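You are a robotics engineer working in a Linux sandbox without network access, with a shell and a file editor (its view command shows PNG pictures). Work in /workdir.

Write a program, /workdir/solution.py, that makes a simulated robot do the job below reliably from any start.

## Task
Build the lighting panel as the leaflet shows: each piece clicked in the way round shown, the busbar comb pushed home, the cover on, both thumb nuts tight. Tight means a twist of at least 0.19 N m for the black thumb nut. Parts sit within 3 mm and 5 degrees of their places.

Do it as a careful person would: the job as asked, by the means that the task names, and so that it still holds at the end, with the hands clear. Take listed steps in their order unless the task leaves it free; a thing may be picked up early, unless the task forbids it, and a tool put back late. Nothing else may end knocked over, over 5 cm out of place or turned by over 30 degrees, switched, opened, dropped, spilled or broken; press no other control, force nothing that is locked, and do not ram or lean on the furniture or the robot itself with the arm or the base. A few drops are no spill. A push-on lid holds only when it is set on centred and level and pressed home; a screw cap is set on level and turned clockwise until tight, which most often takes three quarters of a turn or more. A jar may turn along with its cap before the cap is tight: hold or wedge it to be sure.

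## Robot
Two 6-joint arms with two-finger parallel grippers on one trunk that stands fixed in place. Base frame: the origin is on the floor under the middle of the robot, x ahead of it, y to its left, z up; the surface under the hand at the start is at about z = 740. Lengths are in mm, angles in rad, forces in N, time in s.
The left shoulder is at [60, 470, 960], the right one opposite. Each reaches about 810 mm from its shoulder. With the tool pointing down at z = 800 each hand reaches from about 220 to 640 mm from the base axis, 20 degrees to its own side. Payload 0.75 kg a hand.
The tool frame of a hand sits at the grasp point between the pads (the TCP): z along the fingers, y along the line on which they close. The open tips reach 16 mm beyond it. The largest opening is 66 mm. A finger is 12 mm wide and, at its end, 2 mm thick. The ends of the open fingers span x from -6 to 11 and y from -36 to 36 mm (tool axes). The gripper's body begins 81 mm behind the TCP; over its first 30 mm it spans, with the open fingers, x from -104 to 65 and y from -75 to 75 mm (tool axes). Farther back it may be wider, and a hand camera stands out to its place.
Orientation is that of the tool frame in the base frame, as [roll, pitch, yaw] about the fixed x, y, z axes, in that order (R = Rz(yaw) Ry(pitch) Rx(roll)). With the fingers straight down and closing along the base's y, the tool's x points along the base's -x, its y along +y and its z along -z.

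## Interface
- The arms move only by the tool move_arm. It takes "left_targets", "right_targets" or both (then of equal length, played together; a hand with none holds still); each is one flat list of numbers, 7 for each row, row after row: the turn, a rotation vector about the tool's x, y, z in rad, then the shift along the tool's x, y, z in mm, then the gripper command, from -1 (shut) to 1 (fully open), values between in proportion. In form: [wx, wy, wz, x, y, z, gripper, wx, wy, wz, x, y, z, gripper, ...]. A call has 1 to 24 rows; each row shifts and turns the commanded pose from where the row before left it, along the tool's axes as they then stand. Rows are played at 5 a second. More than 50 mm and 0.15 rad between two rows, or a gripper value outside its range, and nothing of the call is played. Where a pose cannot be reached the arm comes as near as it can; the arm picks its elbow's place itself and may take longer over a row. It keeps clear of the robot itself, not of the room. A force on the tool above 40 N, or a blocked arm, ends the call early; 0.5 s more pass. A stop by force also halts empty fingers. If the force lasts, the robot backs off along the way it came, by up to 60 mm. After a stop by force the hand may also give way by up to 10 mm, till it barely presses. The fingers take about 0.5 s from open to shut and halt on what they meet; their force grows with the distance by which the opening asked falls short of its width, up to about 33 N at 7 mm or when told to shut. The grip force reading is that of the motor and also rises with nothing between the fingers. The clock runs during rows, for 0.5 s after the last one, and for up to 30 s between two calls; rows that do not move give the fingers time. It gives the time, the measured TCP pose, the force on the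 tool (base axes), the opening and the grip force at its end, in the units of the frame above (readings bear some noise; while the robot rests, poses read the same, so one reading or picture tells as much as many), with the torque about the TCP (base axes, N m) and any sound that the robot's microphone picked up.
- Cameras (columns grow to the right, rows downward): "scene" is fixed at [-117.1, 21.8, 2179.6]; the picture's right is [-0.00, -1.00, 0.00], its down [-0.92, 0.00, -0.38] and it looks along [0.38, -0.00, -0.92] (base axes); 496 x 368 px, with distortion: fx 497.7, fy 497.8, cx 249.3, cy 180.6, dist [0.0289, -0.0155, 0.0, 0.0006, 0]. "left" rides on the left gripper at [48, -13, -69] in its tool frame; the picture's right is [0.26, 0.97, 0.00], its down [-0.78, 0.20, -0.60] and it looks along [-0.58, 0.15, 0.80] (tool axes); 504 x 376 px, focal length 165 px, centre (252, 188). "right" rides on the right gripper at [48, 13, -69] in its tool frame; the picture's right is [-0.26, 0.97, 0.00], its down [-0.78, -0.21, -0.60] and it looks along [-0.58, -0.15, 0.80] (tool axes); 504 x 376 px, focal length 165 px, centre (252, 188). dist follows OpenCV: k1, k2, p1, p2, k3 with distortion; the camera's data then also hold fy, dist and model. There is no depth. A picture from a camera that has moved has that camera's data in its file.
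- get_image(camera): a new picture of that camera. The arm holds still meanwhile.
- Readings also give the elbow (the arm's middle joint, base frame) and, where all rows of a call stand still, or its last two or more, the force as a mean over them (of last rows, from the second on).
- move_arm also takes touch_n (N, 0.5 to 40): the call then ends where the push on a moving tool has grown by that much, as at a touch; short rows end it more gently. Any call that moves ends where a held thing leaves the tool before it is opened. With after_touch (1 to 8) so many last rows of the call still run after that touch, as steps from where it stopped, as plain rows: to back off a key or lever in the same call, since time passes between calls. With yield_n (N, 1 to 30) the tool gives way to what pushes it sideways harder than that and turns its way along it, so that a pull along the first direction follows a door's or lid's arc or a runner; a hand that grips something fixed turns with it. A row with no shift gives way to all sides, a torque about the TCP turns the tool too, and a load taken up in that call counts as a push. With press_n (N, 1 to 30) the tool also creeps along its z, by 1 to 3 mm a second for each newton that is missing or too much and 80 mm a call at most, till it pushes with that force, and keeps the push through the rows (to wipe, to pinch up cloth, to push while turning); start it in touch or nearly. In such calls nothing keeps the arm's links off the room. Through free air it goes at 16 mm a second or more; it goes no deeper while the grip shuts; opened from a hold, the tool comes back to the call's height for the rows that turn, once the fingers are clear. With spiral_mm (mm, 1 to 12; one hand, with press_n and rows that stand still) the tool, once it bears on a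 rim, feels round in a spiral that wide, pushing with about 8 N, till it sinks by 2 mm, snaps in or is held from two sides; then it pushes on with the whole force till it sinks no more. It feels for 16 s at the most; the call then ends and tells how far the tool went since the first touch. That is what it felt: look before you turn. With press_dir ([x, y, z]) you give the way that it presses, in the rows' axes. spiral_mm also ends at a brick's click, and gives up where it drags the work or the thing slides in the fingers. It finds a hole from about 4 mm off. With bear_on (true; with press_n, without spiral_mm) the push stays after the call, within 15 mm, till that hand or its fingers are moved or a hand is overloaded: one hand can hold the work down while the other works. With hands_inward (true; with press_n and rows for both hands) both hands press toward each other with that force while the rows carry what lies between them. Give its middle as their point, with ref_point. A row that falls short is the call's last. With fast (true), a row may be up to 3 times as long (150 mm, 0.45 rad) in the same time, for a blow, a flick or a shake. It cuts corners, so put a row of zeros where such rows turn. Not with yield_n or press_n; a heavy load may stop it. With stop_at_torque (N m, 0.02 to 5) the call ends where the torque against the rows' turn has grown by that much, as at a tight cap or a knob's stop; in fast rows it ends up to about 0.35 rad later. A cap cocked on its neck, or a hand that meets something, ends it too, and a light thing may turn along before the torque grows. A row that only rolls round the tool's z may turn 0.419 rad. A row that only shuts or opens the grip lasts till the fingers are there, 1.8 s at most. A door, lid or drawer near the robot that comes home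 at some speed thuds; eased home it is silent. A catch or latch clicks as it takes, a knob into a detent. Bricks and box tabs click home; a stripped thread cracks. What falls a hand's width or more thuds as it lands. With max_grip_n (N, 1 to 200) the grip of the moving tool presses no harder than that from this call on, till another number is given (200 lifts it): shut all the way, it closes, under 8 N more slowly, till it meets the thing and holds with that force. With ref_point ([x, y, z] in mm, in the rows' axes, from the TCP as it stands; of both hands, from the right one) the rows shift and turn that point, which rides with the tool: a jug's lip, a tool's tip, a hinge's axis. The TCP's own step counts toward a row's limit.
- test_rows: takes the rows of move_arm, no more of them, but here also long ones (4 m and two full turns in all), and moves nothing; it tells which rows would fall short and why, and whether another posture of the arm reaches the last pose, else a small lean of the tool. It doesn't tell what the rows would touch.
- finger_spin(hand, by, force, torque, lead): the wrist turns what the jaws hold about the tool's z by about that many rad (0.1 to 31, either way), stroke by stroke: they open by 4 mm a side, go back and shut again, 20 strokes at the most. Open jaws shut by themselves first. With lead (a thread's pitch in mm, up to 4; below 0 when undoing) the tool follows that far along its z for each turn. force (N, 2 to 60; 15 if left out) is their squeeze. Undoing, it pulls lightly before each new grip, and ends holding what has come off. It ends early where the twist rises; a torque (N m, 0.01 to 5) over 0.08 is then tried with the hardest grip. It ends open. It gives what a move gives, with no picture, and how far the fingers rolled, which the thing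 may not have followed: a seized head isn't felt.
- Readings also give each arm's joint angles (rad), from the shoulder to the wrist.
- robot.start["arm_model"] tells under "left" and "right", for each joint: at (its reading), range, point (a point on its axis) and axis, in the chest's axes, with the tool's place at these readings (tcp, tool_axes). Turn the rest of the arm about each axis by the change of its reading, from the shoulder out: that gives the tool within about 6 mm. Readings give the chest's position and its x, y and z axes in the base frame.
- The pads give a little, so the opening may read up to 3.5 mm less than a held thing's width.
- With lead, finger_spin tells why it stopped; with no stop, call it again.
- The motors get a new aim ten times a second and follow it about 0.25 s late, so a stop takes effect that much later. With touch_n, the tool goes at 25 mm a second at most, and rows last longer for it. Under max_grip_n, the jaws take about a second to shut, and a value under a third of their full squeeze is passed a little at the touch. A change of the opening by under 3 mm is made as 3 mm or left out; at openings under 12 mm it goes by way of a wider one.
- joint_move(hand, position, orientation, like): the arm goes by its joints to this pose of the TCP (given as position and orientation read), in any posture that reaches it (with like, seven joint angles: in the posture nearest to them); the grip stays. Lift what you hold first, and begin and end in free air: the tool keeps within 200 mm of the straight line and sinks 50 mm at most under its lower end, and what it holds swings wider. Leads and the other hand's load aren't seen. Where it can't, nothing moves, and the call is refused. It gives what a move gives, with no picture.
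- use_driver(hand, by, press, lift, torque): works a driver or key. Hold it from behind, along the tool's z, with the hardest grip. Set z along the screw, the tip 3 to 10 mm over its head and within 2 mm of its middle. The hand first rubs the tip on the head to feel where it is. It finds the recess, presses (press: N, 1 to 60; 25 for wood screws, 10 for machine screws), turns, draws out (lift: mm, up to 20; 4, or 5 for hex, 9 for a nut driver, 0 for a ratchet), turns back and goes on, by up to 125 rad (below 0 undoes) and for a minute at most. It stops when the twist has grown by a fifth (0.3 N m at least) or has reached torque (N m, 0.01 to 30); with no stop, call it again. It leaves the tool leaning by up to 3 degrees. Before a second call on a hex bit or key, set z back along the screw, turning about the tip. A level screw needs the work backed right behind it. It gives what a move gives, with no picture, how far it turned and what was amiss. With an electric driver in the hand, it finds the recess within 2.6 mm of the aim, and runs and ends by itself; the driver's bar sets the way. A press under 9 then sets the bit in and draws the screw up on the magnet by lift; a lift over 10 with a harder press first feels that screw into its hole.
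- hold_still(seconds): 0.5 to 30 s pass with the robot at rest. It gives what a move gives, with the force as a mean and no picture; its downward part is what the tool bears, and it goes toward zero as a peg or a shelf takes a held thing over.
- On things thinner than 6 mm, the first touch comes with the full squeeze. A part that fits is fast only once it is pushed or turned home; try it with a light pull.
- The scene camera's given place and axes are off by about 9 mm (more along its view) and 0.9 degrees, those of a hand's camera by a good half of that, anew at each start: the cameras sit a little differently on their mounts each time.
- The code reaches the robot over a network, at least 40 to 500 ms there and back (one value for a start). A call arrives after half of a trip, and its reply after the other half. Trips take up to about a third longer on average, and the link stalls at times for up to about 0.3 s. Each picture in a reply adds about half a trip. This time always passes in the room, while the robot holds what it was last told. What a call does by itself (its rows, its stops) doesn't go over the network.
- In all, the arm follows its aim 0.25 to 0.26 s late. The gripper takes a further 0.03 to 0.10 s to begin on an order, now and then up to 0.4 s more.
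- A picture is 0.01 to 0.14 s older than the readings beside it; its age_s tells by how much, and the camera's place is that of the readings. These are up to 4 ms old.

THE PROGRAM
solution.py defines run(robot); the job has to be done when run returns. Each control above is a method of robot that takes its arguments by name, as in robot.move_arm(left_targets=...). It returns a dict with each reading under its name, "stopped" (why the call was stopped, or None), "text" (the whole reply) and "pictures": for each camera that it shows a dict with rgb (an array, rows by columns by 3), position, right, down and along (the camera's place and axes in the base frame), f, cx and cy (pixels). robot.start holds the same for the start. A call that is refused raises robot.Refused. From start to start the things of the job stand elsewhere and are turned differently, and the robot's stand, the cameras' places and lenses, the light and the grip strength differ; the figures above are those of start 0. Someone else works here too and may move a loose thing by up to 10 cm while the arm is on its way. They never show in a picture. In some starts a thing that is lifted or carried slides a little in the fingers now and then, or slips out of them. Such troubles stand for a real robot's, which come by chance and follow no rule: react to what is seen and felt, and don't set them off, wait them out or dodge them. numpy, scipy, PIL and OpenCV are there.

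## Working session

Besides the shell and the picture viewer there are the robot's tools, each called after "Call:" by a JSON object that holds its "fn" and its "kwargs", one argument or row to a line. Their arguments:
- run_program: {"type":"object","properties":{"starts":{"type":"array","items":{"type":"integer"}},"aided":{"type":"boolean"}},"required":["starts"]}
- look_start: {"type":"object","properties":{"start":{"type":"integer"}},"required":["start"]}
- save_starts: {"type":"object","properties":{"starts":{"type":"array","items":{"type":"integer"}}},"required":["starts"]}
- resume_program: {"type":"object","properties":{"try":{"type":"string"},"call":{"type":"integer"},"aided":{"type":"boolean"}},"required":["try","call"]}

Start 0 reads:
time_s: 0.0
left_position: [341.8, 88.3, 1020.4]
left_orientation: [3.126, -0.014, 3.137]
left_ft_force: [0.6, -0.3, -0.1]
left_torque: [0.01, -0.04, -0.03]
left_width: 66.0
left_gripper_force: 0.2
left_joint angles: [0.934, 0.429, 0.0, 1.1, 0.002, 1.634, 0.929]
left_elbow: [166.0, 325.8, 1208.1]
right_position: [323.0, -142.9, 1051.2]
right_orientation: [-3.128, -0.012, -3.136]
right_ft_force: [-0.3, 0.2, 0.5]
right_torque: [-0.02, 0.01, -0.02]
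right_width: 66.0
right_gripper_force: 0.0
right_joint angles: [0.894, 0.22, 0.0, 1.312, 0.002, 1.627, 0.888]
right_elbow: [138.1, -374.0, 1240.0]
chest position: [-0.0, -0.0, 960.0]
chest axes: [[1.0, 0.0, 0.0], [0.0, 1.0, 0.0], [0.0, 0.0, 1.0]]
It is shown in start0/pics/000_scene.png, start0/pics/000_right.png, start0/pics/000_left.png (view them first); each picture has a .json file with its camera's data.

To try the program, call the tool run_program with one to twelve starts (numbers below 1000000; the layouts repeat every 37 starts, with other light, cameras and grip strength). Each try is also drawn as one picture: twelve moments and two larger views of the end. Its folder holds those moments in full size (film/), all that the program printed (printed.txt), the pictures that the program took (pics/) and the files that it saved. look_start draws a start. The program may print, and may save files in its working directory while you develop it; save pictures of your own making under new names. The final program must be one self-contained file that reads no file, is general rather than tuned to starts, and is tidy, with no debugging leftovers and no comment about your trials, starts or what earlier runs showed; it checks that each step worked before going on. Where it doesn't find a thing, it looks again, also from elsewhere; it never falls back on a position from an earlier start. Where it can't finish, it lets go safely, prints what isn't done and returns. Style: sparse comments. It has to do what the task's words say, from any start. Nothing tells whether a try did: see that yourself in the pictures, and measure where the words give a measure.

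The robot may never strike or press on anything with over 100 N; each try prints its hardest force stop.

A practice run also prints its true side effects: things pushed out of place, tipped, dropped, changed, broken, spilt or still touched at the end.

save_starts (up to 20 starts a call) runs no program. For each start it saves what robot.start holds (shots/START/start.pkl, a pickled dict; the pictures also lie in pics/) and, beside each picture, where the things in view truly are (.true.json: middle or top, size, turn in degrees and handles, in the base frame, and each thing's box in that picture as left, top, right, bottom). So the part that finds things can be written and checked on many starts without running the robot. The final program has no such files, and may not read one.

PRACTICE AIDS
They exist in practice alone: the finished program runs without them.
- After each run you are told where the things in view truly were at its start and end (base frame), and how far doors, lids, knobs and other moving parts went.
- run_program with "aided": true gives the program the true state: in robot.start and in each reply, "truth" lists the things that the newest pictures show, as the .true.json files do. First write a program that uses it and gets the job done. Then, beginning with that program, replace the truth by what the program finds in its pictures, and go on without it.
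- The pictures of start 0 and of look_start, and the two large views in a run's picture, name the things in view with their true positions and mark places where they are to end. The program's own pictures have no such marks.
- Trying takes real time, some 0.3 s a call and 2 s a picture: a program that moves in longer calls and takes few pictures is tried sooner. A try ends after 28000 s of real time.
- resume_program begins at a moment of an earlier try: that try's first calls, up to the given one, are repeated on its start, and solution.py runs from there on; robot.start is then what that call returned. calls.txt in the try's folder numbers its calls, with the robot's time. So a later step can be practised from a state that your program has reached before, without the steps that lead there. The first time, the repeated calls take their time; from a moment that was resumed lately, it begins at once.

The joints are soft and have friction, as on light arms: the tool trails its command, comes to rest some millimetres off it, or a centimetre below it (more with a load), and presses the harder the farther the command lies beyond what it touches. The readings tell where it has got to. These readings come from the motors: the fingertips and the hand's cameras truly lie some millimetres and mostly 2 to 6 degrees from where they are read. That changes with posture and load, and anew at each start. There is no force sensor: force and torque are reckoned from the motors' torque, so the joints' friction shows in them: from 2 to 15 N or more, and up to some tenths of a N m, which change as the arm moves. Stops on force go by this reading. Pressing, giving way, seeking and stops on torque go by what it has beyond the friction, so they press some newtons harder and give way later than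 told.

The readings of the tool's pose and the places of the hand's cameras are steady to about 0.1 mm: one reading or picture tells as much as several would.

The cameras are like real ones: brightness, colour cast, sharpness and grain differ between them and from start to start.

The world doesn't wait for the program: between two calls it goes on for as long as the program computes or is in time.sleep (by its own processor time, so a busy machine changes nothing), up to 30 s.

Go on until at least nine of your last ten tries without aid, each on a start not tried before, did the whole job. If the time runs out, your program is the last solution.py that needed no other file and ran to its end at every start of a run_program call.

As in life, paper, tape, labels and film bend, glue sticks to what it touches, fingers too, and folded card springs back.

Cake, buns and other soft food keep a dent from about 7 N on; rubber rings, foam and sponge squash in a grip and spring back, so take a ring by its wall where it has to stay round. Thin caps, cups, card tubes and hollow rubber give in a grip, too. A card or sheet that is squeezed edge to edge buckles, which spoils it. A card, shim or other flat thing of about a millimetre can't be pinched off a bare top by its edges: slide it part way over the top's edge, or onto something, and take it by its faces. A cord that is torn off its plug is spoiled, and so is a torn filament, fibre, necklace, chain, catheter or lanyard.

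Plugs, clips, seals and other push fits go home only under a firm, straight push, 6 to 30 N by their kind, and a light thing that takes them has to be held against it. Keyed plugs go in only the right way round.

```bash
cd /workdir; ls -laR . | head -50; cat start0/pics/*.json; nproc; free -g; python3 -c "import cv2, numpy, scipy; print(cv2.__version__, numpy.__version__, scipy.__version__)"; python3 --version; pip list 2>/dev/null
```

```text
.:
total 16
drwxr-xr-x  4 agent agent 4096 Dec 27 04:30 .
drwxr-xr-x 22 root  root  4096 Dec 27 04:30 ..
drwxr-xr-x  2 agent agent 4096 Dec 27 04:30 pics
drwxr-xr-x  3 agent agent 4096 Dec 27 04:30 start0

./pics:
total 8
drwxr-xr-x 2 agent agent 4096 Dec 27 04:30 .
drwxr-xr-x 4 agent agent 4096 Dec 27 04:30 ..

./start0:
total 12
drwxr-xr-x 3 agent agent 4096 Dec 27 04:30 .
drwxr-xr-x 4 agent agent 4096 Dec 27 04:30 ..
drwxr-xr-x 2 agent agent 4096 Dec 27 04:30 pics

./start0/pics:
total 876
drwxr-xr-x 2 agent agent   4096 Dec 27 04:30 .
drwxr-xr-x 3 agent agent   4096 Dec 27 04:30 ..
-rw-r--r-- 1 agent agent    195 Jan  1  1970 000_left.json
-rw-r--r-- 1 agent agent 294838 Jan  1  1970 000_left.png
-rw-r--r-- 1 agent agent    194 Jan  1  1970 000_right.json
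-rw-r--r-- 1 agent agent 288180 Jan  1  1970 000_right.png
-rw-r--r-- 1 agent agent    269 Jan  1  1970 000_scene.json
-rw-r--r-- 1 agent agent 289616 Jan  1  1970 000_scene.png
{"position": [295.8, 76.0, 1089.4], "right": [-0.2516, 0.9676, 0.0198], "down": [0.7856, 0.1923, 0.5882], "along": [0.5653, 0.1635, -0.8085], "f": 165.2, "cx": 252.0, "cy": 188.0, "age_s": 0.027}{"position": [276.4, -129.4, 1121.8], "right": [0.25, 0.9681, -0.0164], "down": [0.785, -0.1927, 0.5888], "along": [0.5668, -0.16, -0.8081], "f": 165.2, "cx": 252.0, "cy": 188.0, "age_s": 0.032}{"position": [-117.1, 21.8, 2179.6], "right": [-0.0028, -1.0, 0.0], "down": [-0.9236, 0.0026, -0.3833], "along": [0.3833, -0.0011, -0.9236], "f": 497.7, "cx": 249.3, "cy": 180.6, "fy": 497.8, "dist": [0.0289, -0.0155, 0.0, 0.0006, 0], "model": "radial", "age_s": 0.049}2
               total        used        free      shared  buff/cache   available
Mem:               3           0           3           0           0           3
Swap:              0           0           0
4.12.0 2.3.5 1.16.1
Python 3.13.15
```

View /workdir/start0/pics/000_scene.png

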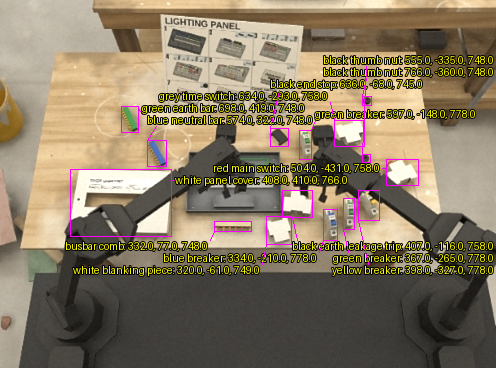

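View /workdir/start0/pics/000_right.png

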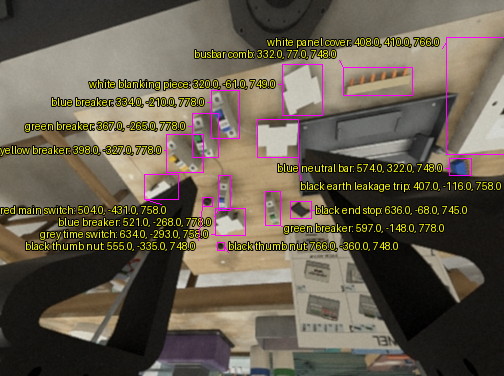

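View /workdir/start0/pics/000_left.png

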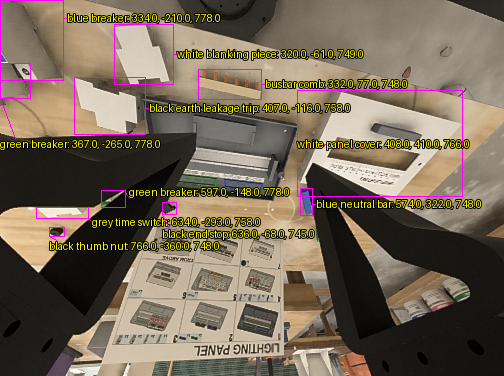

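Call:
{"fn": "save_starts", "kwargs": {
  "starts": [0,1,2,3,4,5,6,7,8,9,10,11,12,13,14,15,16,17,18,19]
}}

```text
shots/0: start.pkl, pics/000_scene.true.json, pics/000_right.true.json, pics/000_left.true.json
shots/1: start.pkl, pics/000_scene.true.json, pics/000_right.true.json, pics/000_left.true.json
shots/2: start.pkl, pics/000_scene.true.json, pics/000_right.true.json, pics/000_left.true.json
shots/3: start.pkl, pics/000_scene.true.json, pics/000_right.true.json, pics/000_left.true.json
shots/4: start.pkl, pics/000_scene.true.json, pics/000_right.true.json, pics/000_left.true.json
shots/5: start.pkl, pics/000_scene.true.json, pics/000_right.true.json, pics/000_left.true.json
shots/6: start.pkl, pics/000_scene.true.json, pics/000_right.true.json, pics/000_left.true.json
shots/7: start.pkl, pics/000_scene.true.json, pics/000_right.true.json, pics/000_left.true.json
shots/8: start.pkl, pics/000_scene.true.json, pics/000_right.true.json, pics/000_left.true.json
shots/9: start.pkl, pics/000_scene.true.json, pics/000_right.true.json, pics/000_left.true.json
shots/10: start.pkl, pics/000_scene.true.json, pics/000_right.true.json, pics/000_left.true.json
shots/11: start.pkl, pics/000_scene.true.json, pics/000_right.true.json, pics/000_left.true.json
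shots/12: start.pkl, pics/000_scene.true.json, pics/000_right.true.json, pics/000_left.true.json
shots/13: start.pkl, pics/000_scene.true.json, pics/000_right.true.json, pics/000_left.true.json
shots/14: start.pkl, pics/000_scene.true.json, pics/000_right.true.json, pics/000_left.true.json
shots/15: start.pkl, pics/000_scene.true.json, pics/000_right.true.json, pics/000_left.true.json
shots/16: start.pkl, pics/000_scene.true.json, pics/000_right.true.json, pics/000_left.true.json
shots/17: start.pkl, pics/000_scene.true.json, pics/000_right.true.json, pics/000_left.true.json
shots/18: start.pkl, pics/000_scene.true.json, pics/000_right.true.json, pics/000_left.true.json
shots/19: start.pkl, pics/000_scene.true.json, pics/000_right.true.json, pics/000_left.true.json
```

Call:
{"fn": "look_start", "kwargs": {
  "start": 1
}}

```text
time_s: 0.0
left_position: [347.0, 63.8, 1009.0]
left_orientation: [3.122, -0.014, 3.136]
left_ft_force: [0.2, 0.2, -0.2]
left_torque: [0.02, 0.03, 0.01]
left_width: 65.9
left_gripper_force: 0.1
left_joint angles: [0.955, 0.527, 0.0, 0.977, 0.002, 1.66, 0.949]
left_elbow: [177.1, 305.0, 1189.1]
right_position: [299.0, -189.0, 1092.6]
right_orientation: [-3.126, -0.01, -3.138]
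right_ft_force: [0.0, -0.5, -0.6]
right_torque: [0.02, -0.02, 0.0]
right_width: 65.9
right_gripper_force: 0.1
right_joint angles: [0.867, 0.051, 0.0, 1.4, -0.002, 1.71, 0.862]
right_elbow: [108.0, -412.9, 1257.0]
chest position: [-0.0, 0.1, 960.0]
chest axes: [[1.0, 0.0, 0.0], [0.0, 1.0, 0.0], [0.0, 0.0, 1.0]]
pictures: runs/002_start1/pics/000_scene.png, runs/002_start1/pics/000_right.png, runs/002_start1/pics/000_left.png
```

```bash
cd /workdir; ls -R shots/0 runs; cat shots/0/pics/000_scene.true.json; python3 -c "
import pickle
d=pickle.load(open('shots/0/start.pkl','rb'))
for k,v in d.items():
    if k=='pictures':
        for c,p in v.items(): print(c,{a:(b if a!='rgb' else b.shape) for a,b in p.items()})
    else: print(k,v)
"
```

```text
runs:
002_start1

runs/002_start1:
pics

runs/002_start1/pics:
000_left.json
000_left.png
000_right.json
000_right.png
000_scene.json
000_scene.png

shots/0:
pics
start.pkl

shots/0/pics:
000_left.json
000_left.png
000_left.true.json
000_right.json
000_right.png
000_right.true.json
000_scene.json
000_scene.png
000_scene.true.json
{"time_s": 0.0, "things": [{"name": "busbar comb", "centre": [332.0, 77.0, 748.0], "size": [107.0, 26.0, 17.0], "yaw": 89.0, "tilt": 0, "foot_top_z": [740.0, 757.0], "box": [214, 221, 251, 231]}, {"name": "white panel cover", "centre": [408.0, 410.0, 766.0], "size": [286.0, 196.0, 52.0], "yaw": -91.0, "tilt": 0, "foot_top_z": [740.0, 792.0], "box": [70, 169, 171, 236]}, {"name": "blue neutral bar", "centre": [574.0, 322.0, 748.0], "size": [90.0, 16.0, 26.0], "yaw": -150.0, "tilt": 90, "foot_top_z": [740.0, 756.0], "box": [147, 140, 166, 166]}, {"name": "green earth bar", "centre": [698.0, 419.0, 748.0], "size": [90.0, 16.0, 26.0], "yaw": -154.0, "tilt": 90, "foot_top_z": [740.0, 756.0], "box": [121, 106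, 138, 132]}, {"name": "red main switch", "centre": [504.0, -431.0, 758.0], "size": [36.0, 82.0, 77.0], "yaw": 16.0, "tilt": 90, "foot_top_z": [740.0, 776.0], "box": [386, 159, 418, 185]}, {"name": "black earth leakage trip", "centre": [407.0, -116.0, 758.0], "size": [36.0, 82.0, 77.0], "yaw": -13.0, "tilt": 90, "foot_top_z": [740.0, 776.0], "box": [282, 190, 312, 217]}, {"name": "green breaker", "centre": [367.0, -265.0, 778.0], "size": [18.0, 82.0, 77.0], "yaw": -91.0, "tilt": 0, "foot_top_z": [740.0, 817.0], "box": [343, 198, 354, 229]}, {"name": "green breaker", "centre": [597.0, -148.0, 778.0], "size": [18.0, 82.0, 77.0], "yaw": -80.0, "tilt": 0, "foot_top_z": [740.0, 817.0], "box": [299, 130, 311, 159]}, {"name": "yellow breaker", "centre": [398.0, -327.0, 778.0], "size": [18.0, 82.0, 77.0], "yaw": -68.0, "tilt": 0, "foot_top_z": [740.0, 817.0], "box": [358, 190, 379, 220]}, {"name": "blue breaker", "centre": [334.0, -210.0, 778.0], "size": [18.0, 82.0, 77.0], "yaw": -81.0, "tilt": 0, "foot_top_z": [740.0, 817.0], "box": [323, 209, 337, 240]}, {"name": "blue breaker", "centre": [521.0, -268.0, 778.0], "size": [18.0, 82.0, 77.0], "yaw": -107.0, "tilt": 0, "foot_top_z": [740.0, 817.0]}, {"name": "grey time switch", "centre": [634.0, -293.0, 758.0], "size": [36.0, 82.0, 73.0], "yaw": -170.0, "tilt": 90, "foot_top_z": [740.0, 776.0], "box": [334, 120, 364, 146]}, {"name": "white blanking piece", "centre": [320.0, -61.0, 749.0], "size": [18.0, 64.0, 68.0], "yaw": -166.0, "tilt": 90, "foot_top_z": [740.0, 758.0], "box": [266, 216, 291, 244]}, {"name": "black end stop", "centre": [636.0, -68.0, 745.0], "size": [10.0, 52.0, 36.0], "yaw": -52.0, "tilt": 90, "foot_top_z": [740.0, 750.0], "box": [270, 128, 288, 146]}, {"name": "black thumb nut", "centre": [766.0, -360.0, 748.0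], "size": [26.0, 26.0, 17.0], "yaw": 75.0, "tilt": 0, "foot_top_z": [740.0, 757.0], "box": [362, 96, 371, 105]}, {"name": "black thumb nut", "centre": [555.0, -335.0, 748.0], "size": [26.0, 26.0, 17.0], "yaw": 175.0, "tilt": 0, "foot_top_z": [740.0, 757.0], "box": [362, 154, 370, 162]}]}stopped None
text time_s: 0.0
left_position: [341.8, 88.3, 1020.4]
left_orientation: [3.126, -0.014, 3.137]
left_ft_force: [0.6, -0.3, -0.1]
left_torque: [0.01, -0.04, -0.03]
left_width: 66.0
left_gripper_force: 0.2
left_joint angles: [0.934, 0.429, 0.0, 1.1, 0.002, 1.634, 0.929]
left_elbow: [166.0, 325.8, 1208.1]
right_position: [323.0, -142.9, 1051.2]
right_orientation: [-3.128, -0.012, -3.136]
right_ft_force: [-0.3, 0.2, 0.5]
right_torque: [-0.02, 0.01, -0.02]
right_width: 66.0
right_gripper_force: 0.0
right_joint angles: [0.894, 0.22, 0.0, 1.312, 0.002, 1.627, 0.888]
right_elbow: [138.1, -374.0, 1240.0]
chest position: [-0.0, -0.0, 960.0]
chest axes: [[1.0, 0.0, 0.0], [0.0, 1.0, 0.0], [0.0, 0.0, 1.0]]
time_s 0.0
left_position [341.8, 88.3, 1020.4]
left_orientation [3.126, -0.014, 3.137]
left_ft_force [0.6, -0.3, -0.1]
left_torque [0.01, -0.04, -0.03]
left_width 66.0
left_gripper_force 0.2
left_joint angles [0.934, 0.429, 0.0, 1.1, 0.002, 1.634, 0.929]
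left_elbow [166.0, 325.8, 1208.1]
right_position [323.0, -142.9, 1051.2]
right_orientation [-3.128, -0.012, -3.136]
right_ft_force [-0.3, 0.2, 0.5]
right_torque [-0.02, 0.01, -0.02]
right_width 66.0
right_gripper_force 0.0
right_joint angles [0.894, 0.22, 0.0, 1.312, 0.002, 1.627, 0.888]
right_elbow [138.1, -374.0, 1240.0]
chest position [-0.0, -0.0, 960.0]
chest axes [[1.0, 0.0, 0.0], [0.0, 1.0, 0.0], [0.0, 0.0, 1.0]]
scene {'position': array([-117.1,   21.8, 2179.6]), 'right': array([-0.0028, -1.    ,  0.    ]), 'down': array([-0.9236,  0.0026, -0.3833]), 'along': array([ 0.3833, -0.0011, -0.9236]), 'f': 497.7, 'cx': 249.3, 'cy': 180.6, 'fy': 497.8, 'dist': array([ 0.0289, -0.0155,  0.    ,  0.0006,  0.    ]), 'model': 'radial', 'age_s': 0.049, 'rgb': (368, 496, 3)}
right {'position': array([ 276.4, -129.4, 1121.8]), 'right': array([ 0.25  ,  0.9681, -0.0164]), 'down': array([ 0.785 , -0.1927,  0.5888]), 'along': array([ 0.5668, -0.16  , -0.8081]), 'f': 165.2, 'cx': 252.0, 'cy': 188.0, 'age_s': 0.032, 'rgb': (376, 504, 3)}
left {'position': array([ 295.8,   76. , 1089.4]), 'right': array([-0.2516,  0.9676,  0.0198]), 'down': array([0.7856, 0.1923, 0.5882]), 'along': array([ 0.5653,  0.1635, -0.8085]), 'f': 165.2, 'cx': 252.0, 'cy': 188.0, 'age_s': 0.027, 'rgb': (376, 504, 3)}
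arm_model {'left': {'at': [0.93427, 0.42987, 0.0, 1.10008, 0.00175, 1.63363, 0.92782], 'range': [[-3.05433, 3.05433], [-1.81514, 1.22173], [0.0, 0.0], [0.03491, 3.10669], [-3.05433, 3.05433], [-1.8326, 2.19911], [-3.05433, 3.05433]], 'point': [[60.0, 470.0, -48.1], [60.0, 470.0, 0.0], [60.0, 470.0, 0.0], [166.5, 325.9, 247.9], [285.3, 165.3, 256.1], [344.7, 84.9, 260.2], [343.2, 86.6, 155.4]], 'axis': [[0.0, 0.0, -1.0], [0.8041, 0.5945, 0.0], [0.0, 0.0, 0.0], [0.8041, 0.5945, 0.0], [-0.594, 0.8035, -0.0409], [0.8042, 0.5944, -0.0018], [0.0145, -0.0166, 0.9998]], 'slides': [False, False, False, False, False, False, False], 'tcp': [341.9, 88.2, 60.5], 'tool_axes': [[-0.9999, 0.0055, 0.0138], [0.0057, 0.9998, 0.0165], [-0.0137, 0.0166, -0.9998]]}, 'right': {'at': [0.89308, 0.22044, 0.0, 1.31266, 0.00157, 1.627, 0.88785], 'range': [[-3.05433, 3.05433], [-1.81514, 1.22173], [0.0, 0.0], [0.03491, 3.10669], [-3.05433, 3.05433], [-1.8326, 2.19911], [-3.05433, 3.05433]], 'point': [[60.0, -470.0, -48.0], [60.0, -470.0, 0.0], [60.0, -470.0, 0.0], [137.6, -373.6, 279.7], [262.9, -217.9, 287.2], [325.5, -140.1, 291.0], [324.2, -141.5, 186.3]], 'axis': [[0.0, 0.0, 1.0], [-0.779, 0.627, 0.0], [0.0, 0.0, 0.0], [-0.779, 0.627, 0.0], [0.6266, 0.7784, 0.0376], [-0.779, 0.627, 0.0016], [-0.013, -0.0135, -0.9998]], 'slides': [False, False, False, False, False, False, False], 'tcp': [323.0, -142.8, 91.3], 'tool_axes': [[-0.9999, -0.0044, 0.0122], [-0.0046, 0.9999, -0.0134], [-0.0122, -0.0135, -0.9998]]}}
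```

View /workdir/runs/002_start1/pics/000_scene.png

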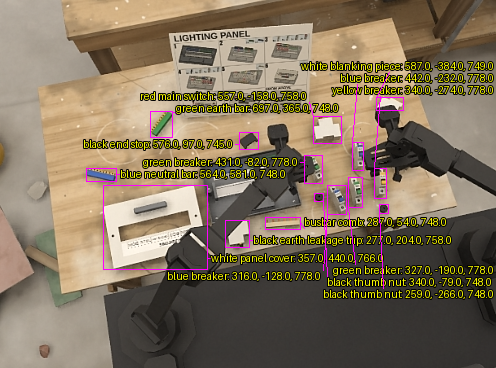

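Call:
{"fn": "save_starts", "kwargs": {
  "starts": [20,21,22,23,24,25,26,27,28,29,30,31,32,33,34,35,36]
}}

```text
shots/20: start.pkl, pics/000_scene.true.json, pics/000_right.true.json, pics/000_left.true.json
shots/21: start.pkl, pics/000_scene.true.json, pics/000_right.true.json, pics/000_left.true.json
shots/22: start.pkl, pics/000_scene.true.json, pics/000_right.true.json, pics/000_left.true.json
shots/23: start.pkl, pics/000_scene.true.json, pics/000_right.true.json, pics/000_left.true.json
shots/24: start.pkl, pics/000_scene.true.json, pics/000_right.true.json, pics/000_left.true.json
shots/25: start.pkl, pics/000_scene.true.json, pics/000_right.true.json, pics/000_left.true.json
shots/26: start.pkl, pics/000_scene.true.json, pics/000_right.true.json, pics/000_left.true.json
shots/27: start.pkl, pics/000_scene.true.json, pics/000_right.true.json, pics/000_left.true.json
shots/28: start.pkl, pics/000_scene.true.json, pics/000_right.true.json, pics/000_left.true.json
shots/29: start.pkl, pics/000_scene.true.json, pics/000_right.true.json, pics/000_left.true.json
shots/30: start.pkl, pics/000_scene.true.json, pics/000_right.true.json, pics/000_left.true.json
shots/31: start.pkl, pics/000_scene.true.json, pics/000_right.true.json, pics/000_left.true.json
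shots/32: start.pkl, pics/000_scene.true.json, pics/000_right.true.json, pics/000_left.true.json
shots/33: start.pkl, pics/000_scene.true.json, pics/000_right.true.json, pics/000_left.true.json
shots/34: start.pkl, pics/000_scene.true.json, pics/000_right.true.json, pics/000_left.true.json
shots/35: start.pkl, pics/000_scene.true.json, pics/000_right.true.json, pics/000_left.true.json
shots/36: start.pkl, pics/000_scene.true.json, pics/000_right.true.json, pics/000_left.true.json
```

```bash
cd /workdir; mkdir -p v tools; cat > tools/up.py <<'E'
import sys,cv2
# up.py in out scale [x0 y0 x1 y1] [rot180]
a=sys.argv
im=cv2.imread(a[1]); s=float(a[3])
if len(a)>=8:
    x0,y0,x1,y1=map(int,a[4:8]); im=im[y0:y1,x0:x1]
if a[-1]=='r': im=im[::-1,::-1]
cv2.imwrite(a[2],cv2.resize(im,None,fx=s,fy=s,interpolation=cv2.INTER_CUBIC))
E
python3 tools/up.py shots/0/pics/000_scene.png v/a.png 3; python3 tools/up.py shots/0/pics/000_left.png v/b.png 3 r
python3 - <<'E'
import json,glob
for s in range(20):
    th={}
    for c in ['scene','left','right']:
        for t in json.load(open(f'shots/{s}/pics/000_{c}.true.json'))['things']:
            th[(t['name'],tuple(t['centre']))]=t
    print('---',s,len(th))
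    if s<6:
      for k,t in th.items(): print(t['name'],t['centre'],t['size'],t['yaw'],t['tilt'],t['foot_top_z'],{a:b for a,b in t.items() if a not in('name','centre','size','yaw','tilt','foot_top_z','box')})
E
```

```text
--- 0 16
busbar comb [332.0, 77.0, 748.0] [107.0, 26.0, 17.0] 89.0 0 [740.0, 757.0] {}
white panel cover [408.0, 410.0, 766.0] [286.0, 196.0, 52.0] -91.0 0 [740.0, 792.0] {}
blue neutral bar [574.0, 322.0, 748.0] [90.0, 16.0, 26.0] -150.0 90 [740.0, 756.0] {}
green earth bar [698.0, 419.0, 748.0] [90.0, 16.0, 26.0] -154.0 90 [740.0, 756.0] {}
red main switch [504.0, -431.0, 758.0] [36.0, 82.0, 77.0] 16.0 90 [740.0, 776.0] {}
black earth leakage trip [407.0, -116.0, 758.0] [36.0, 82.0, 77.0] -13.0 90 [740.0, 776.0] {}
green breaker [367.0, -265.0, 778.0] [18.0, 82.0, 77.0] -91.0 0 [740.0, 817.0] {}
green breaker [597.0, -148.0, 778.0] [18.0, 82.0, 77.0] -80.0 0 [740.0, 817.0] {}
yellow breaker [398.0, -327.0, 778.0] [18.0, 82.0, 77.0] -68.0 0 [740.0, 817.0] {}
blue breaker [334.0, -210.0, 778.0] [18.0, 82.0, 77.0] -81.0 0 [740.0, 817.0] {}
blue breaker [521.0, -268.0, 778.0] [18.0, 82.0, 77.0] -107.0 0 [740.0, 817.0] {}
grey time switch [634.0, -293.0, 758.0] [36.0, 82.0, 73.0] -170.0 90 [740.0, 776.0] {}
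white blanking piece [320.0, -61.0, 749.0] [18.0, 64.0, 68.0] -166.0 90 [740.0, 758.0] {}
black end stop [636.0, -68.0, 745.0] [10.0, 52.0, 36.0] -52.0 90 [740.0, 750.0] {}
black thumb nut [766.0, -360.0, 748.0] [26.0, 26.0, 17.0] 75.0 0 [740.0, 757.0] {}
black thumb nut [555.0, -335.0, 748.0] [26.0, 26.0, 17.0] 175.0 0 [740.0, 757.0] {}
--- 1 16
busbar comb [287.0, 54.0, 748.0] [107.0, 26.0, 17.0] -98.0 0 [740.0, 757.0] {}
white panel cover [357.0, 440.0, 766.0] [286.0, 196.0, 52.0] 91.0 0 [740.0, 792.0] {}
blue neutral bar [564.0, 581.0, 748.0] [90.0, 16.0, 26.0] 64.0 90 [740.0, 756.0] {}
green earth bar [697.0, 365.0, 748.0] [90.0, 16.0, 26.0] 134.0 90 [740.0, 756.0] {}
red main switch [557.0, -158.0, 758.0] [36.0, 82.0, 77.0] -10.0 90 [740.0, 776.0] {}
black earth leakage trip [277.0, 204.0, 758.0] [36.0, 82.0, 77.0] 171.0 90 [740.0, 776.0] {}
green breaker [327.0, -190.0, 778.0] [18.0, 82.0, 77.0] -93.0 0 [740.0, 817.0] {}
green breaker [431.0, -82.0, 778.0] [18.0, 82.0, 77.0] -76.0 0 [740.0, 817.0] {}
yellow breaker [340.0, -274.0, 778.0] [18.0, 82.0, 77.0] -102.0 0 [740.0, 817.0] {}
blue breaker [316.0, -128.0, 778.0] [18.0, 82.0, 77.0] -80.0 0 [740.0, 817.0] {}
blue breaker [442.0, -232.0, 778.0] [18.0, 82.0, 77.0] -99.0 0 [740.0, 817.0] {}
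grey time switch [405.0, -362.0, 758.0] [36.0, 82.0, 73.0] 116.0 90 [740.0, 776.0] {}
white blanking piece [587.0, -384.0, 749.0] [18.0, 64.0, 68.0] 47.0 90 [740.0, 758.0] {}
black end stop [576.0, 97.0, 745.0] [10.0, 52.0, 36.0] 23.0 90 [740.0, 750.0] {}
black thumb nut [340.0, -79.0, 748.0] [26.0, 26.0, 17.0] 8.0 0 [740.0, 757.0] {}
black thumb nut [259.0, -266.0, 748.0] [26.0, 26.0, 17.0] -69.0 0 [740.0, 757.0] {}
--- 2 16
busbar comb [279.0, 20.0, 748.0] [107.0, 26.0, 17.0] 77.0 0 [740.0, 757.0] {}
white panel cover [391.0, 489.0, 766.0] [286.0, 196.0, 52.0] -89.0 0 [740.0, 792.0] {}
blue neutral bar [724.0, 515.0, 748.0] [90.0, 16.0, 26.0] 78.0 90 [740.0, 756.0] {}
green earth bar [601.0, 327.0, 748.0] [90.0, 16.0, 26.0] 102.0 90 [740.0, 756.0] {}
red main switch [576.0, -67.0, 758.0] [36.0, 82.0, 77.0] -77.0 90 [740.0, 776.0] {}
black earth leakage trip [330.0, -104.0, 778.0] [36.0, 82.0, 77.0] -93.0 0 [740.0, 817.0] {}
green breaker [317.0, -206.0, 778.0] [18.0, 82.0, 77.0] -104.0 0 [740.0, 817.0] {}
green breaker [456.0, -101.0, 778.0] [18.0, 82.0, 77.0] -93.0 0 [740.0, 817.0] {}
yellow breaker [382.0, -293.0, 778.0] [18.0, 82.0, 77.0] -81.0 0 [740.0, 817.0] {}
blue breaker [414.0, -54.0, 778.0] [18.0, 82.0, 77.0] -96.0 0 [740.0, 817.0] {}
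blue breaker [441.0, -224.0, 778.0] [18.0, 82.0, 77.0] -95.0 0 [740.0, 817.0] {}
grey time switch [585.0, 58.0, 758.0] [36.0, 82.0, 73.0] -154.0 90 [740.0, 776.0] {}
white blanking piece [608.0, -368.0, 749.0] [18.0, 64.0, 68.0] 170.0 90 [740.0, 758.0] {}
black end stop [556.0, -270.0, 745.0] [10.0, 52.0, 36.0] -34.0 90 [740.0, 750.0] {}
black thumb nut [677.0, -219.0, 748.0] [26.0, 26.0, 17.0] 21.0 0 [740.0, 757.0] {}
black thumb nut [283.0, -349.0, 748.0] [26.0, 26.0, 17.0] 66.0 0 [740.0, 757.0] {}
--- 3 16
busbar comb [261.0, 43.0, 748.0] [107.0, 26.0, 17.0] 89.0 0 [740.0, 757.0] {}
white panel cover [411.0, 541.0, 766.0] [286.0, 196.0, 52.0] 6.0 0 [740.0, 792.0] {}
blue neutral bar [320.0, 327.0, 748.0] [90.0, 16.0, 26.0] -60.0 90 [740.0, 756.0] {}
green earth bar [707.0, 422.0, 748.0] [90.0, 16.0, 26.0] -88.0 90 [740.0, 756.0] {}
red main switch [572.0, -200.0, 758.0] [36.0, 82.0, 77.0] 112.0 90 [740.0, 776.0] {}
black earth leakage trip [520.0, -374.0, 758.0] [36.0, 82.0, 77.0] 28.0 90 [740.0, 776.0] {}
green breaker [435.0, -131.0, 778.0] [18.0, 82.0, 77.0] -88.0 0 [740.0, 817.0] {}
green breaker [420.0, -78.0, 778.0] [18.0, 82.0, 77.0] -106.0 0 [740.0, 817.0] {}
yellow breaker [338.0, -249.0, 778.0] [18.0, 82.0, 77.0] -77.0 0 [740.0, 817.0] {}
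blue breaker [320.0, -150.0, 778.0] [18.0, 82.0, 77.0] -100.0 0 [740.0, 817.0] {}
blue breaker [422.0, -181.0, 778.0] [18.0, 82.0, 77.0] -73.0 0 [740.0, 817.0] {}
grey time switch [603.0, -18.0, 758.0] [36.0, 82.0, 73.0] 1.0 90 [740.0, 776.0] {}
white blanking piece [707.0, -284.0, 749.0] [18.0, 64.0, 68.0] -36.0 90 [740.0, 758.0] {}
black end stop [323.0, -71.0, 745.0] [10.0, 52.0, 36.0] 26.0 90 [740.0, 750.0] {}
black thumb nut [533.0, -102.0, 748.0] [26.0, 26.0, 17.0] 122.0 0 [740.0, 757.0] {}
black thumb nut [437.0, -253.0, 748.0] [26.0, 26.0, 17.0] 153.0 0 [740.0, 757.0] {}
--- 4 16
busbar comb [289.0, -66.0, 748.0] [107.0, 26.0, 17.0] 130.0 0 [740.0, 757.0] {}
white panel cover [385.0, 343.0, 766.0] [286.0, 196.0, 52.0] -176.0 0 [740.0, 792.0] {}
blue neutral bar [734.0, 329.0, 748.0] [90.0, 16.0, 26.0] 138.0 90 [740.0, 756.0] {}
green earth bar [620.0, 272.0, 748.0] [90.0, 16.0, 26.0] 177.0 90 [740.0, 756.0] {}
red main switch [467.0, -375.0, 758.0] [36.0, 82.0, 77.0] -137.0 90 [740.0, 776.0] {}
black earth leakage trip [330.0, -439.0, 758.0] [36.0, 82.0, 77.0] 30.0 90 [740.0, 776.0] {}
green breaker [303.0, -247.0, 778.0] [18.0, 82.0, 77.0] -87.0 0 [740.0, 817.0] {}
green breaker [432.0, -154.0, 778.0] [18.0, 82.0, 77.0] -77.0 0 [740.0, 817.0] {}
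yellow breaker [325.0, -305.0, 778.0] [18.0, 82.0, 77.0] -84.0 0 [740.0, 817.0] {}
blue breaker [282.0, -160.0, 778.0] [18.0, 82.0, 77.0] -68.0 0 [740.0, 817.0] {}
blue breaker [434.0, -230.0, 778.0] [18.0, 82.0, 77.0] -98.0 0 [740.0, 817.0] {}
grey time switch [580.0, -116.0, 758.0] [36.0, 82.0, 73.0] 157.0 90 [740.0, 776.0] {}
white blanking piece [540.0, -251.0, 749.0] [18.0, 64.0, 68.0] -163.0 90 [740.0, 758.0] {}
black end stop [577.0, -451.0, 745.0] [10.0, 52.0, 36.0] -59.0 90 [740.0, 750.0] {}
black thumb nut [609.0, -214.0, 748.0] [26.0, 26.0, 17.0] 26.0 0 [740.0, 757.0] {}
black thumb nut [674.0, -282.0, 748.0] [26.0, 26.0, 17.0] -174.0 0 [740.0, 757.0] {}
--- 5 16
busbar comb [286.0, 46.0, 748.0] [107.0, 26.0, 17.0] 94.0 0 [740.0, 757.0] {}
white panel cover [409.0, 384.0, 766.0] [286.0, 196.0, 52.0] 74.0 0 [740.0, 792.0] {}
blue neutral bar [636.0, 127.0, 748.0] [90.0, 16.0, 26.0] -173.0 90 [740.0, 756.0] {}
green earth bar [628.0, 359.0, 748.0] [90.0, 16.0, 26.0] 23.0 90 [740.0, 756.0] {}
red main switch [363.0, -398.0, 758.0] [36.0, 82.0, 77.0] -105.0 90 [740.0, 776.0] {}
black earth leakage trip [338.0, -97.0, 758.0] [36.0, 82.0, 77.0] -31.0 90 [740.0, 776.0] {}
green breaker [504.0, -318.0, 778.0] [18.0, 82.0, 77.0] -53.0 0 [740.0, 817.0] {}
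green breaker [486.0, -171.0, 778.0] [18.0, 82.0, 77.0] -75.0 0 [740.0, 817.0] {}
yellow breaker [340.0, -259.0, 778.0] [18.0, 82.0, 77.0] -76.0 0 [740.0, 817.0] {}
blue breaker [356.0, -199.0, 778.0] [18.0, 82.0, 77.0] -88.0 0 [740.0, 817.0] {}
blue breaker [536.0, -254.0, 778.0] [18.0, 82.0, 77.0] -101.0 0 [740.0, 817.0] {}
grey time switch [606.0, -166.0, 758.0] [36.0, 82.0, 73.0] -61.0 90 [740.0, 776.0] {}
white blanking piece [339.0, 35.0, 749.0] [18.0, 64.0, 68.0] 84.0 90 [740.0, 758.0] {}
black end stop [584.0, -450.0, 745.0] [10.0, 52.0, 36.0] -54.0 90 [740.0, 750.0] {}
black thumb nut [632.0, -279.0, 748.0] [26.0, 26.0, 17.0] 162.0 0 [740.0, 757.0] {}
black thumb nut [686.0, -257.0, 748.0] [26.0, 26.0, 17.0] -164.0 0 [740.0, 757.0] {}
--- 6 16
--- 7 16
--- 8 16
--- 9 16
--- 10 16
--- 11 16
--- 12 16
--- 13 16
--- 14 16
--- 15 16
--- 16 16
--- 17 16
--- 18 16
--- 19 16
```

View /workdir/v/a.png

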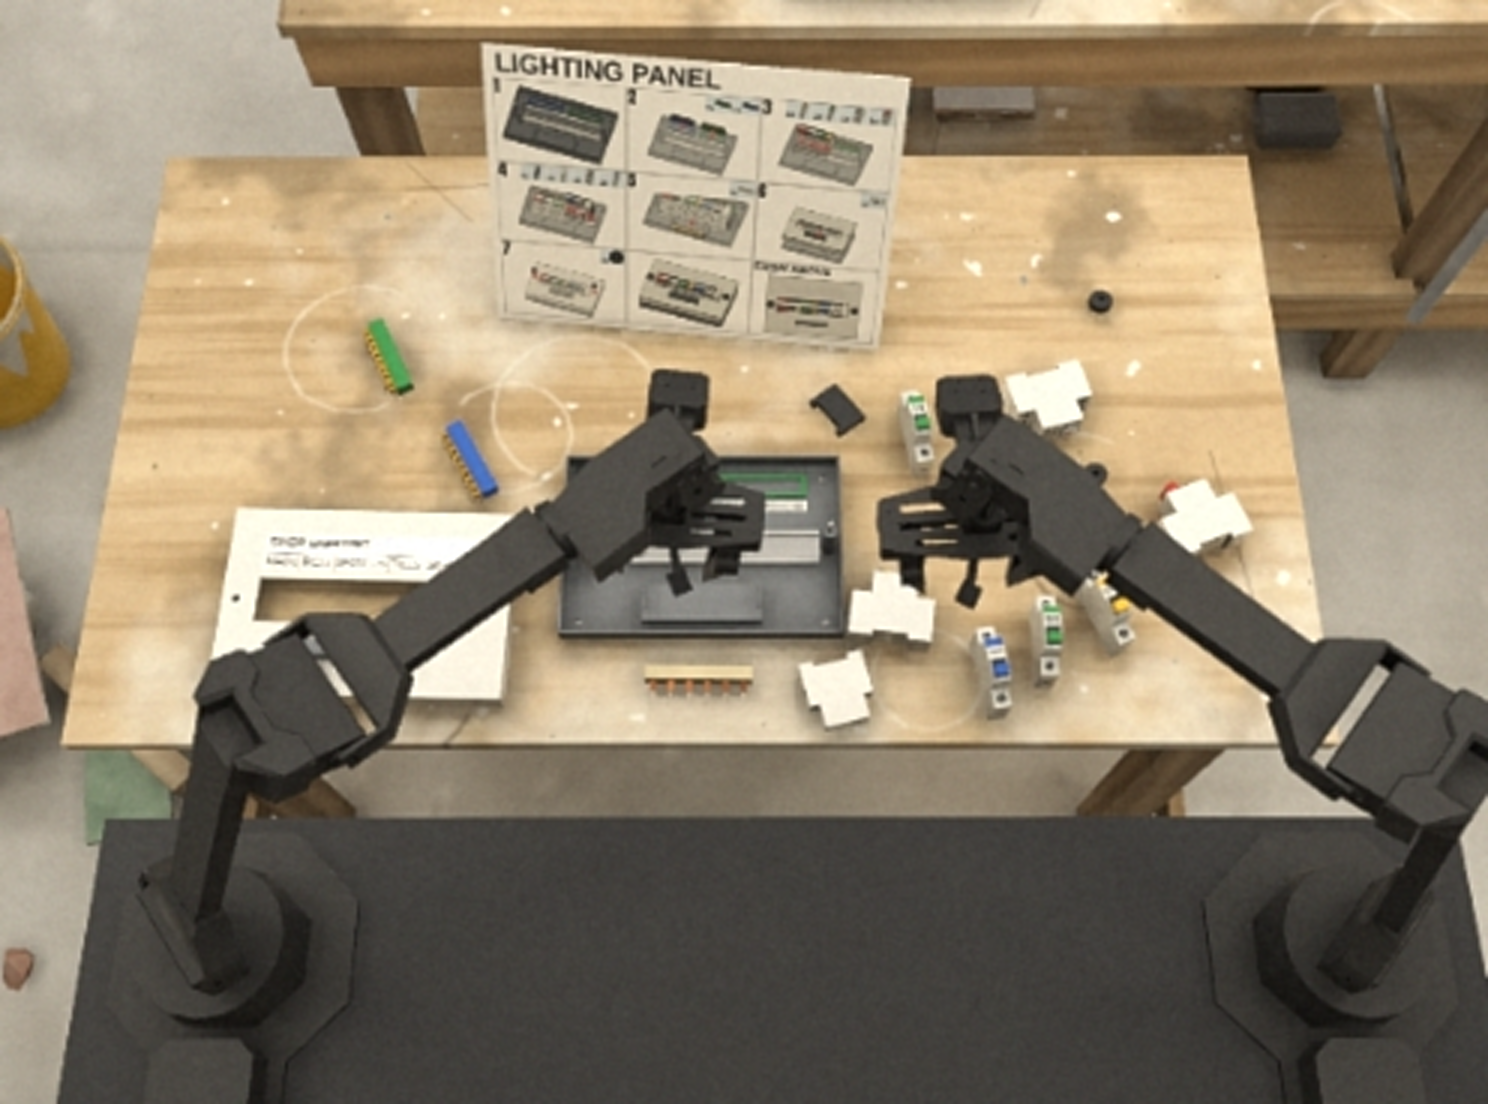

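View /workdir/v/b.png

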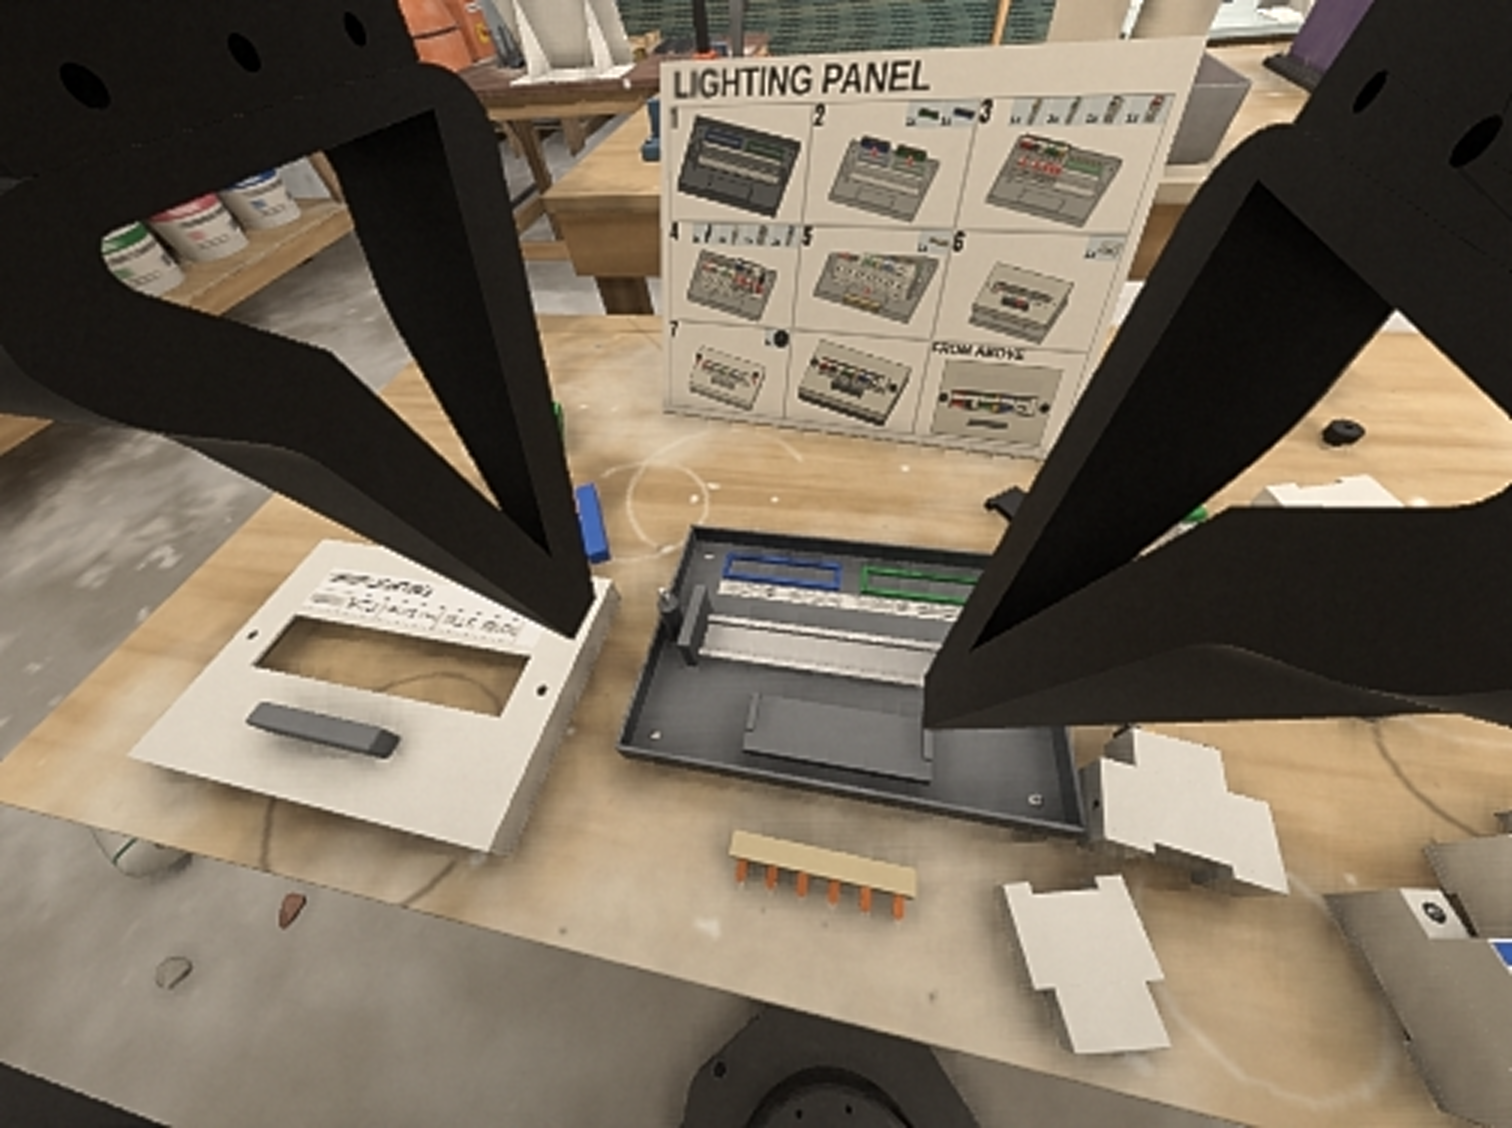

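```bash
cd /workdir; python3 - <<'E'
import json,glob,cv2,numpy as np, collections
D=collections.defaultdict(list)
for s in range(37):
    th={}
    for c in ['scene','left','right']:
        for t in json.load(open(f'shots/{s}/pics/000_{c}.true.json'))['things']:
            th[(t['name'],tuple(t['centre']))]=t
    if len(th)!=16: print('start',s,len(th))
    for k,t in th.items(): D[t['name']].append((s,t))
for n,l in D.items():
    C=np.array([t['centre'] for s,t in l])
    print(n,len(l),'x',C[:,0].min(),C[:,0].max(),'y',C[:,1].min(),C[:,1].max(),collections.Counter((t['tilt'],tuple(t['foot_top_z']),tuple(t['size'])) for s,t in l))
    print('   yaw',sorted(int(t['yaw']) for s,t in l if t['tilt']==0),'| lying',sorted(int(t['yaw']) for s,t in l if t['tilt']!=0))
ims=[cv2.imread(f'shots/{s}/pics/000_scene.png') for s in range(36)]
for k in range(3):
    cv2.imwrite(f'v/m{k}.png',np.vstack([np.hstack(ims[12*k+4*r:12*k+4*r+4]) for r in range(3)]))
E
```

```text
busbar comb 37 x 232.0 594.0 y -174.0 408.0 Counter({(0, (740.0, 757.0), (107.0, 26.0, 17.0)): 37})
   yaw [-140, -113, -104, -102, -100, -98, -76, -75, -67, -56, -53, -43, -12, 22, 30, 53, 64, 67, 71, 73, 77, 77, 79, 80, 89, 89, 89, 89, 92, 94, 94, 97, 99, 110, 130, 130, 134] | lying []
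white panel cover 37 x 325.0 649.0 y 178.0 611.0 Counter({(0, (740.0, 792.0), (286.0, 196.0, 52.0)): 37})
   yaw [-179, -176, -115, -104, -101, -101, -100, -98, -97, -97, -96, -95, -94, -92, -91, -91, -91, -90, -89, -87, -86, -86, -84, -81, -80, 0, 6, 64, 74, 75, 83, 87, 90, 90, 91, 92, 110] | lying []
blue neutral bar 37 x 251.0 734.0 y 94.0 658.0 Counter({(90, (740.0, 756.0), (90.0, 16.0, 26.0)): 37})
   yaw [] | lying [-179, -179, -173, -172, -170, -161, -150, -108, -104, -94, -77, -67, -60, -59, -56, -41, -31, -26, -24, 29, 64, 64, 68, 77, 78, 82, 84, 86, 97, 114, 128, 138, 138, 144, 148, 158, 175]
green earth bar 37 x 501.0 731.0 y 210.0 573.0 Counter({(90, (740.0, 756.0), (90.0, 16.0, 26.0)): 37})
   yaw [] | lying [-179, -175, -160, -154, -154, -121, -119, -101, -99, -88, -87, -84, -81, -76, -59, -59, -40, -26, -26, -6, 5, 22, 23, 46, 57, 84, 88, 98, 102, 105, 126, 130, 134, 158, 177, 177, 177]
red main switch 37 x 282.0 715.0 y -683.0 -45.0 Counter({(90, (740.0, 776.0), (36.0, 82.0, 77.0)): 36, (0, (740.0, 817.0), (36.0, 82.0, 77.0)): 1})
   yaw [-79] | lying [-141, -140, -137, -116, -114, -107, -105, -105, -105, -103, -95, -92, -90, -77, -70, -66, -54, -39, -38, -11, -10, -6, -5, -1, 8, 16, 20, 59, 83, 100, 103, 112, 119, 133, 160, 161]
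black earth leakage trip 37 x 228.0 669.0 y -554.0 204.0 Counter({(90, (740.0, 776.0), (36.0, 82.0, 77.0)): 34, (0, (740.0, 817.0), (36.0, 82.0, 77.0)): 3})
   yaw [-93, -90, 103] | lying [-165, -153, -132, -114, -110, -99, -93, -88, -81, -73, -72, -54, -31, -29, -18, -13, -10, 9, 28, 30, 45, 46, 55, 71, 77, 98, 106, 106, 110, 137, 141, 168, 171, 171]
green breaker 74 x 246.0 597.0 y -496.0 26.0 Counter({(0, (740.0, 817.0), (18.0, 82.0, 77.0)): 74})
   yaw [-119, -119, -119, -119, -115, -108, -106, -106, -104, -100, -100, -100, -98, -98, -97, -97, -96, -95, -95, -94, -93, -93, -93, -93, -92, -91, -91, -90, -90, -90, -89, -89, -88, -88, -88, -88, -87, -87, -86, -86, -85, -85, -85, -85, -85, -85, -84, -84, -83, -81, -81, -80, -80, -80, -79, -79, -78, -78, -77, -77, -76, -76, -75, -75, -74, -74, -74, -72, -71, -70, -68, -59, -55, -53] | lying []
yellow breaker 37 x 267.0 464.0 y -590.0 -125.0 Counter({(0, (740.0, 817.0), (18.0, 82.0, 77.0)): 37})
   yaw [-123, -120, -116, -114, -113, -112, -111, -110, -108, -104, -103, -102, -102, -101, -100, -97, -97, -96, -95, -94, -93, -93, -92, -91, -89, -87, -84, -84, -83, -81, -79, -77, -76, -73, -68, -68, -57] | lying []
blue breaker 74 x 244.0 579.0 y -495.0 -15.0 Counter({(0, (740.0, 817.0), (18.0, 82.0, 77.0)): 74})
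   yaw [-124, -123, -117, -115, -112, -112, -111, -111, -109, -108, -107, -107, -106, -106, -106, -106, -103, -102, -101, -101, -100, -100, -99, -98, -97, -97, -97, -96, -96, -96, -95, -95, -95, -94, -93, -93, -93, -92, -92, -92, -91, -91, -88, -88, -87, -87, -85, -85, -84, -84, -84, -83, -82, -82, -81, -81, -80, -80, -80, -79, -79, -77, -77, -75, -75, -74, -73, -71, -71, -68, -67, -66, -66, -64] | lying []
grey time switch 37 x 334.0 694.0 y -487.0 176.0 Counter({(90, (740.0, 776.0), (36.0, 82.0, 73.0)): 37})
   yaw [] | lying [-170, -164, -155, -154, -138, -137, -130, -120, -119, -105, -94, -92, -77, -62, -61, -53, -12, -5, 1, 3, 16, 22, 22, 70, 71, 81, 95, 97, 104, 111, 116, 137, 157, 166, 170, 178, 178]
white blanking piece 37 x 265.0 721.0 y -492.0 201.0 Counter({(90, (740.0, 758.0), (18.0, 64.0, 68.0)): 35, (0, (740.0, 808.0), (18.0, 64.0, 68.0)): 2})
   yaw [138, 179] | lying [-179, -166, -163, -162, -127, -107, -104, -96, -89, -80, -79, -69, -66, -44, -36, -22, -5, 1, 8, 47, 48, 58, 63, 67, 84, 118, 121, 130, 133, 145, 150, 153, 165, 170, 172]
black end stop 37 x 245.0 700.0 y -661.0 186.0 Counter({(90, (740.0, 750.0), (10.0, 52.0, 36.0)): 36, (0, (740.0, 776.0), (10.0, 52.0, 36.0)): 1})
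   yaw [-34] | lying [-177, -174, -169, -160, -147, -146, -145, -133, -123, -120, -111, -98, -81, -81, -59, -54, -52, -50, -35, -34, -34, -25, -5, 0, 10, 12, 14, 23, 26, 57, 60, 84, 129, 151, 152, 166]
black thumb nut 74 x 247.0 766.0 y -587.0 109.0 Counter({(0, (740.0, 757.0), (26.0, 26.0, 17.0)): 74})
   yaw [-175, -174, -164, -157, -145, -138, -137, -136, -136, -134, -133, -129, -120, -105, -86, -83, -82, -74, -69, -68, -65, -58, -50, -35, -33, -31, -21, -20, -13, -13, -9, 0, 5, 8, 9, 18, 21, 21, 26, 26, 29, 33, 38, 39, 41, 42, 44, 45, 49, 54, 62, 64, 66, 75, 78, 83, 91, 99, 109, 111, 111, 113, 113, 118, 122, 125, 127, 128, 131, 133, 139, 153, 162, 175] | lying []
```

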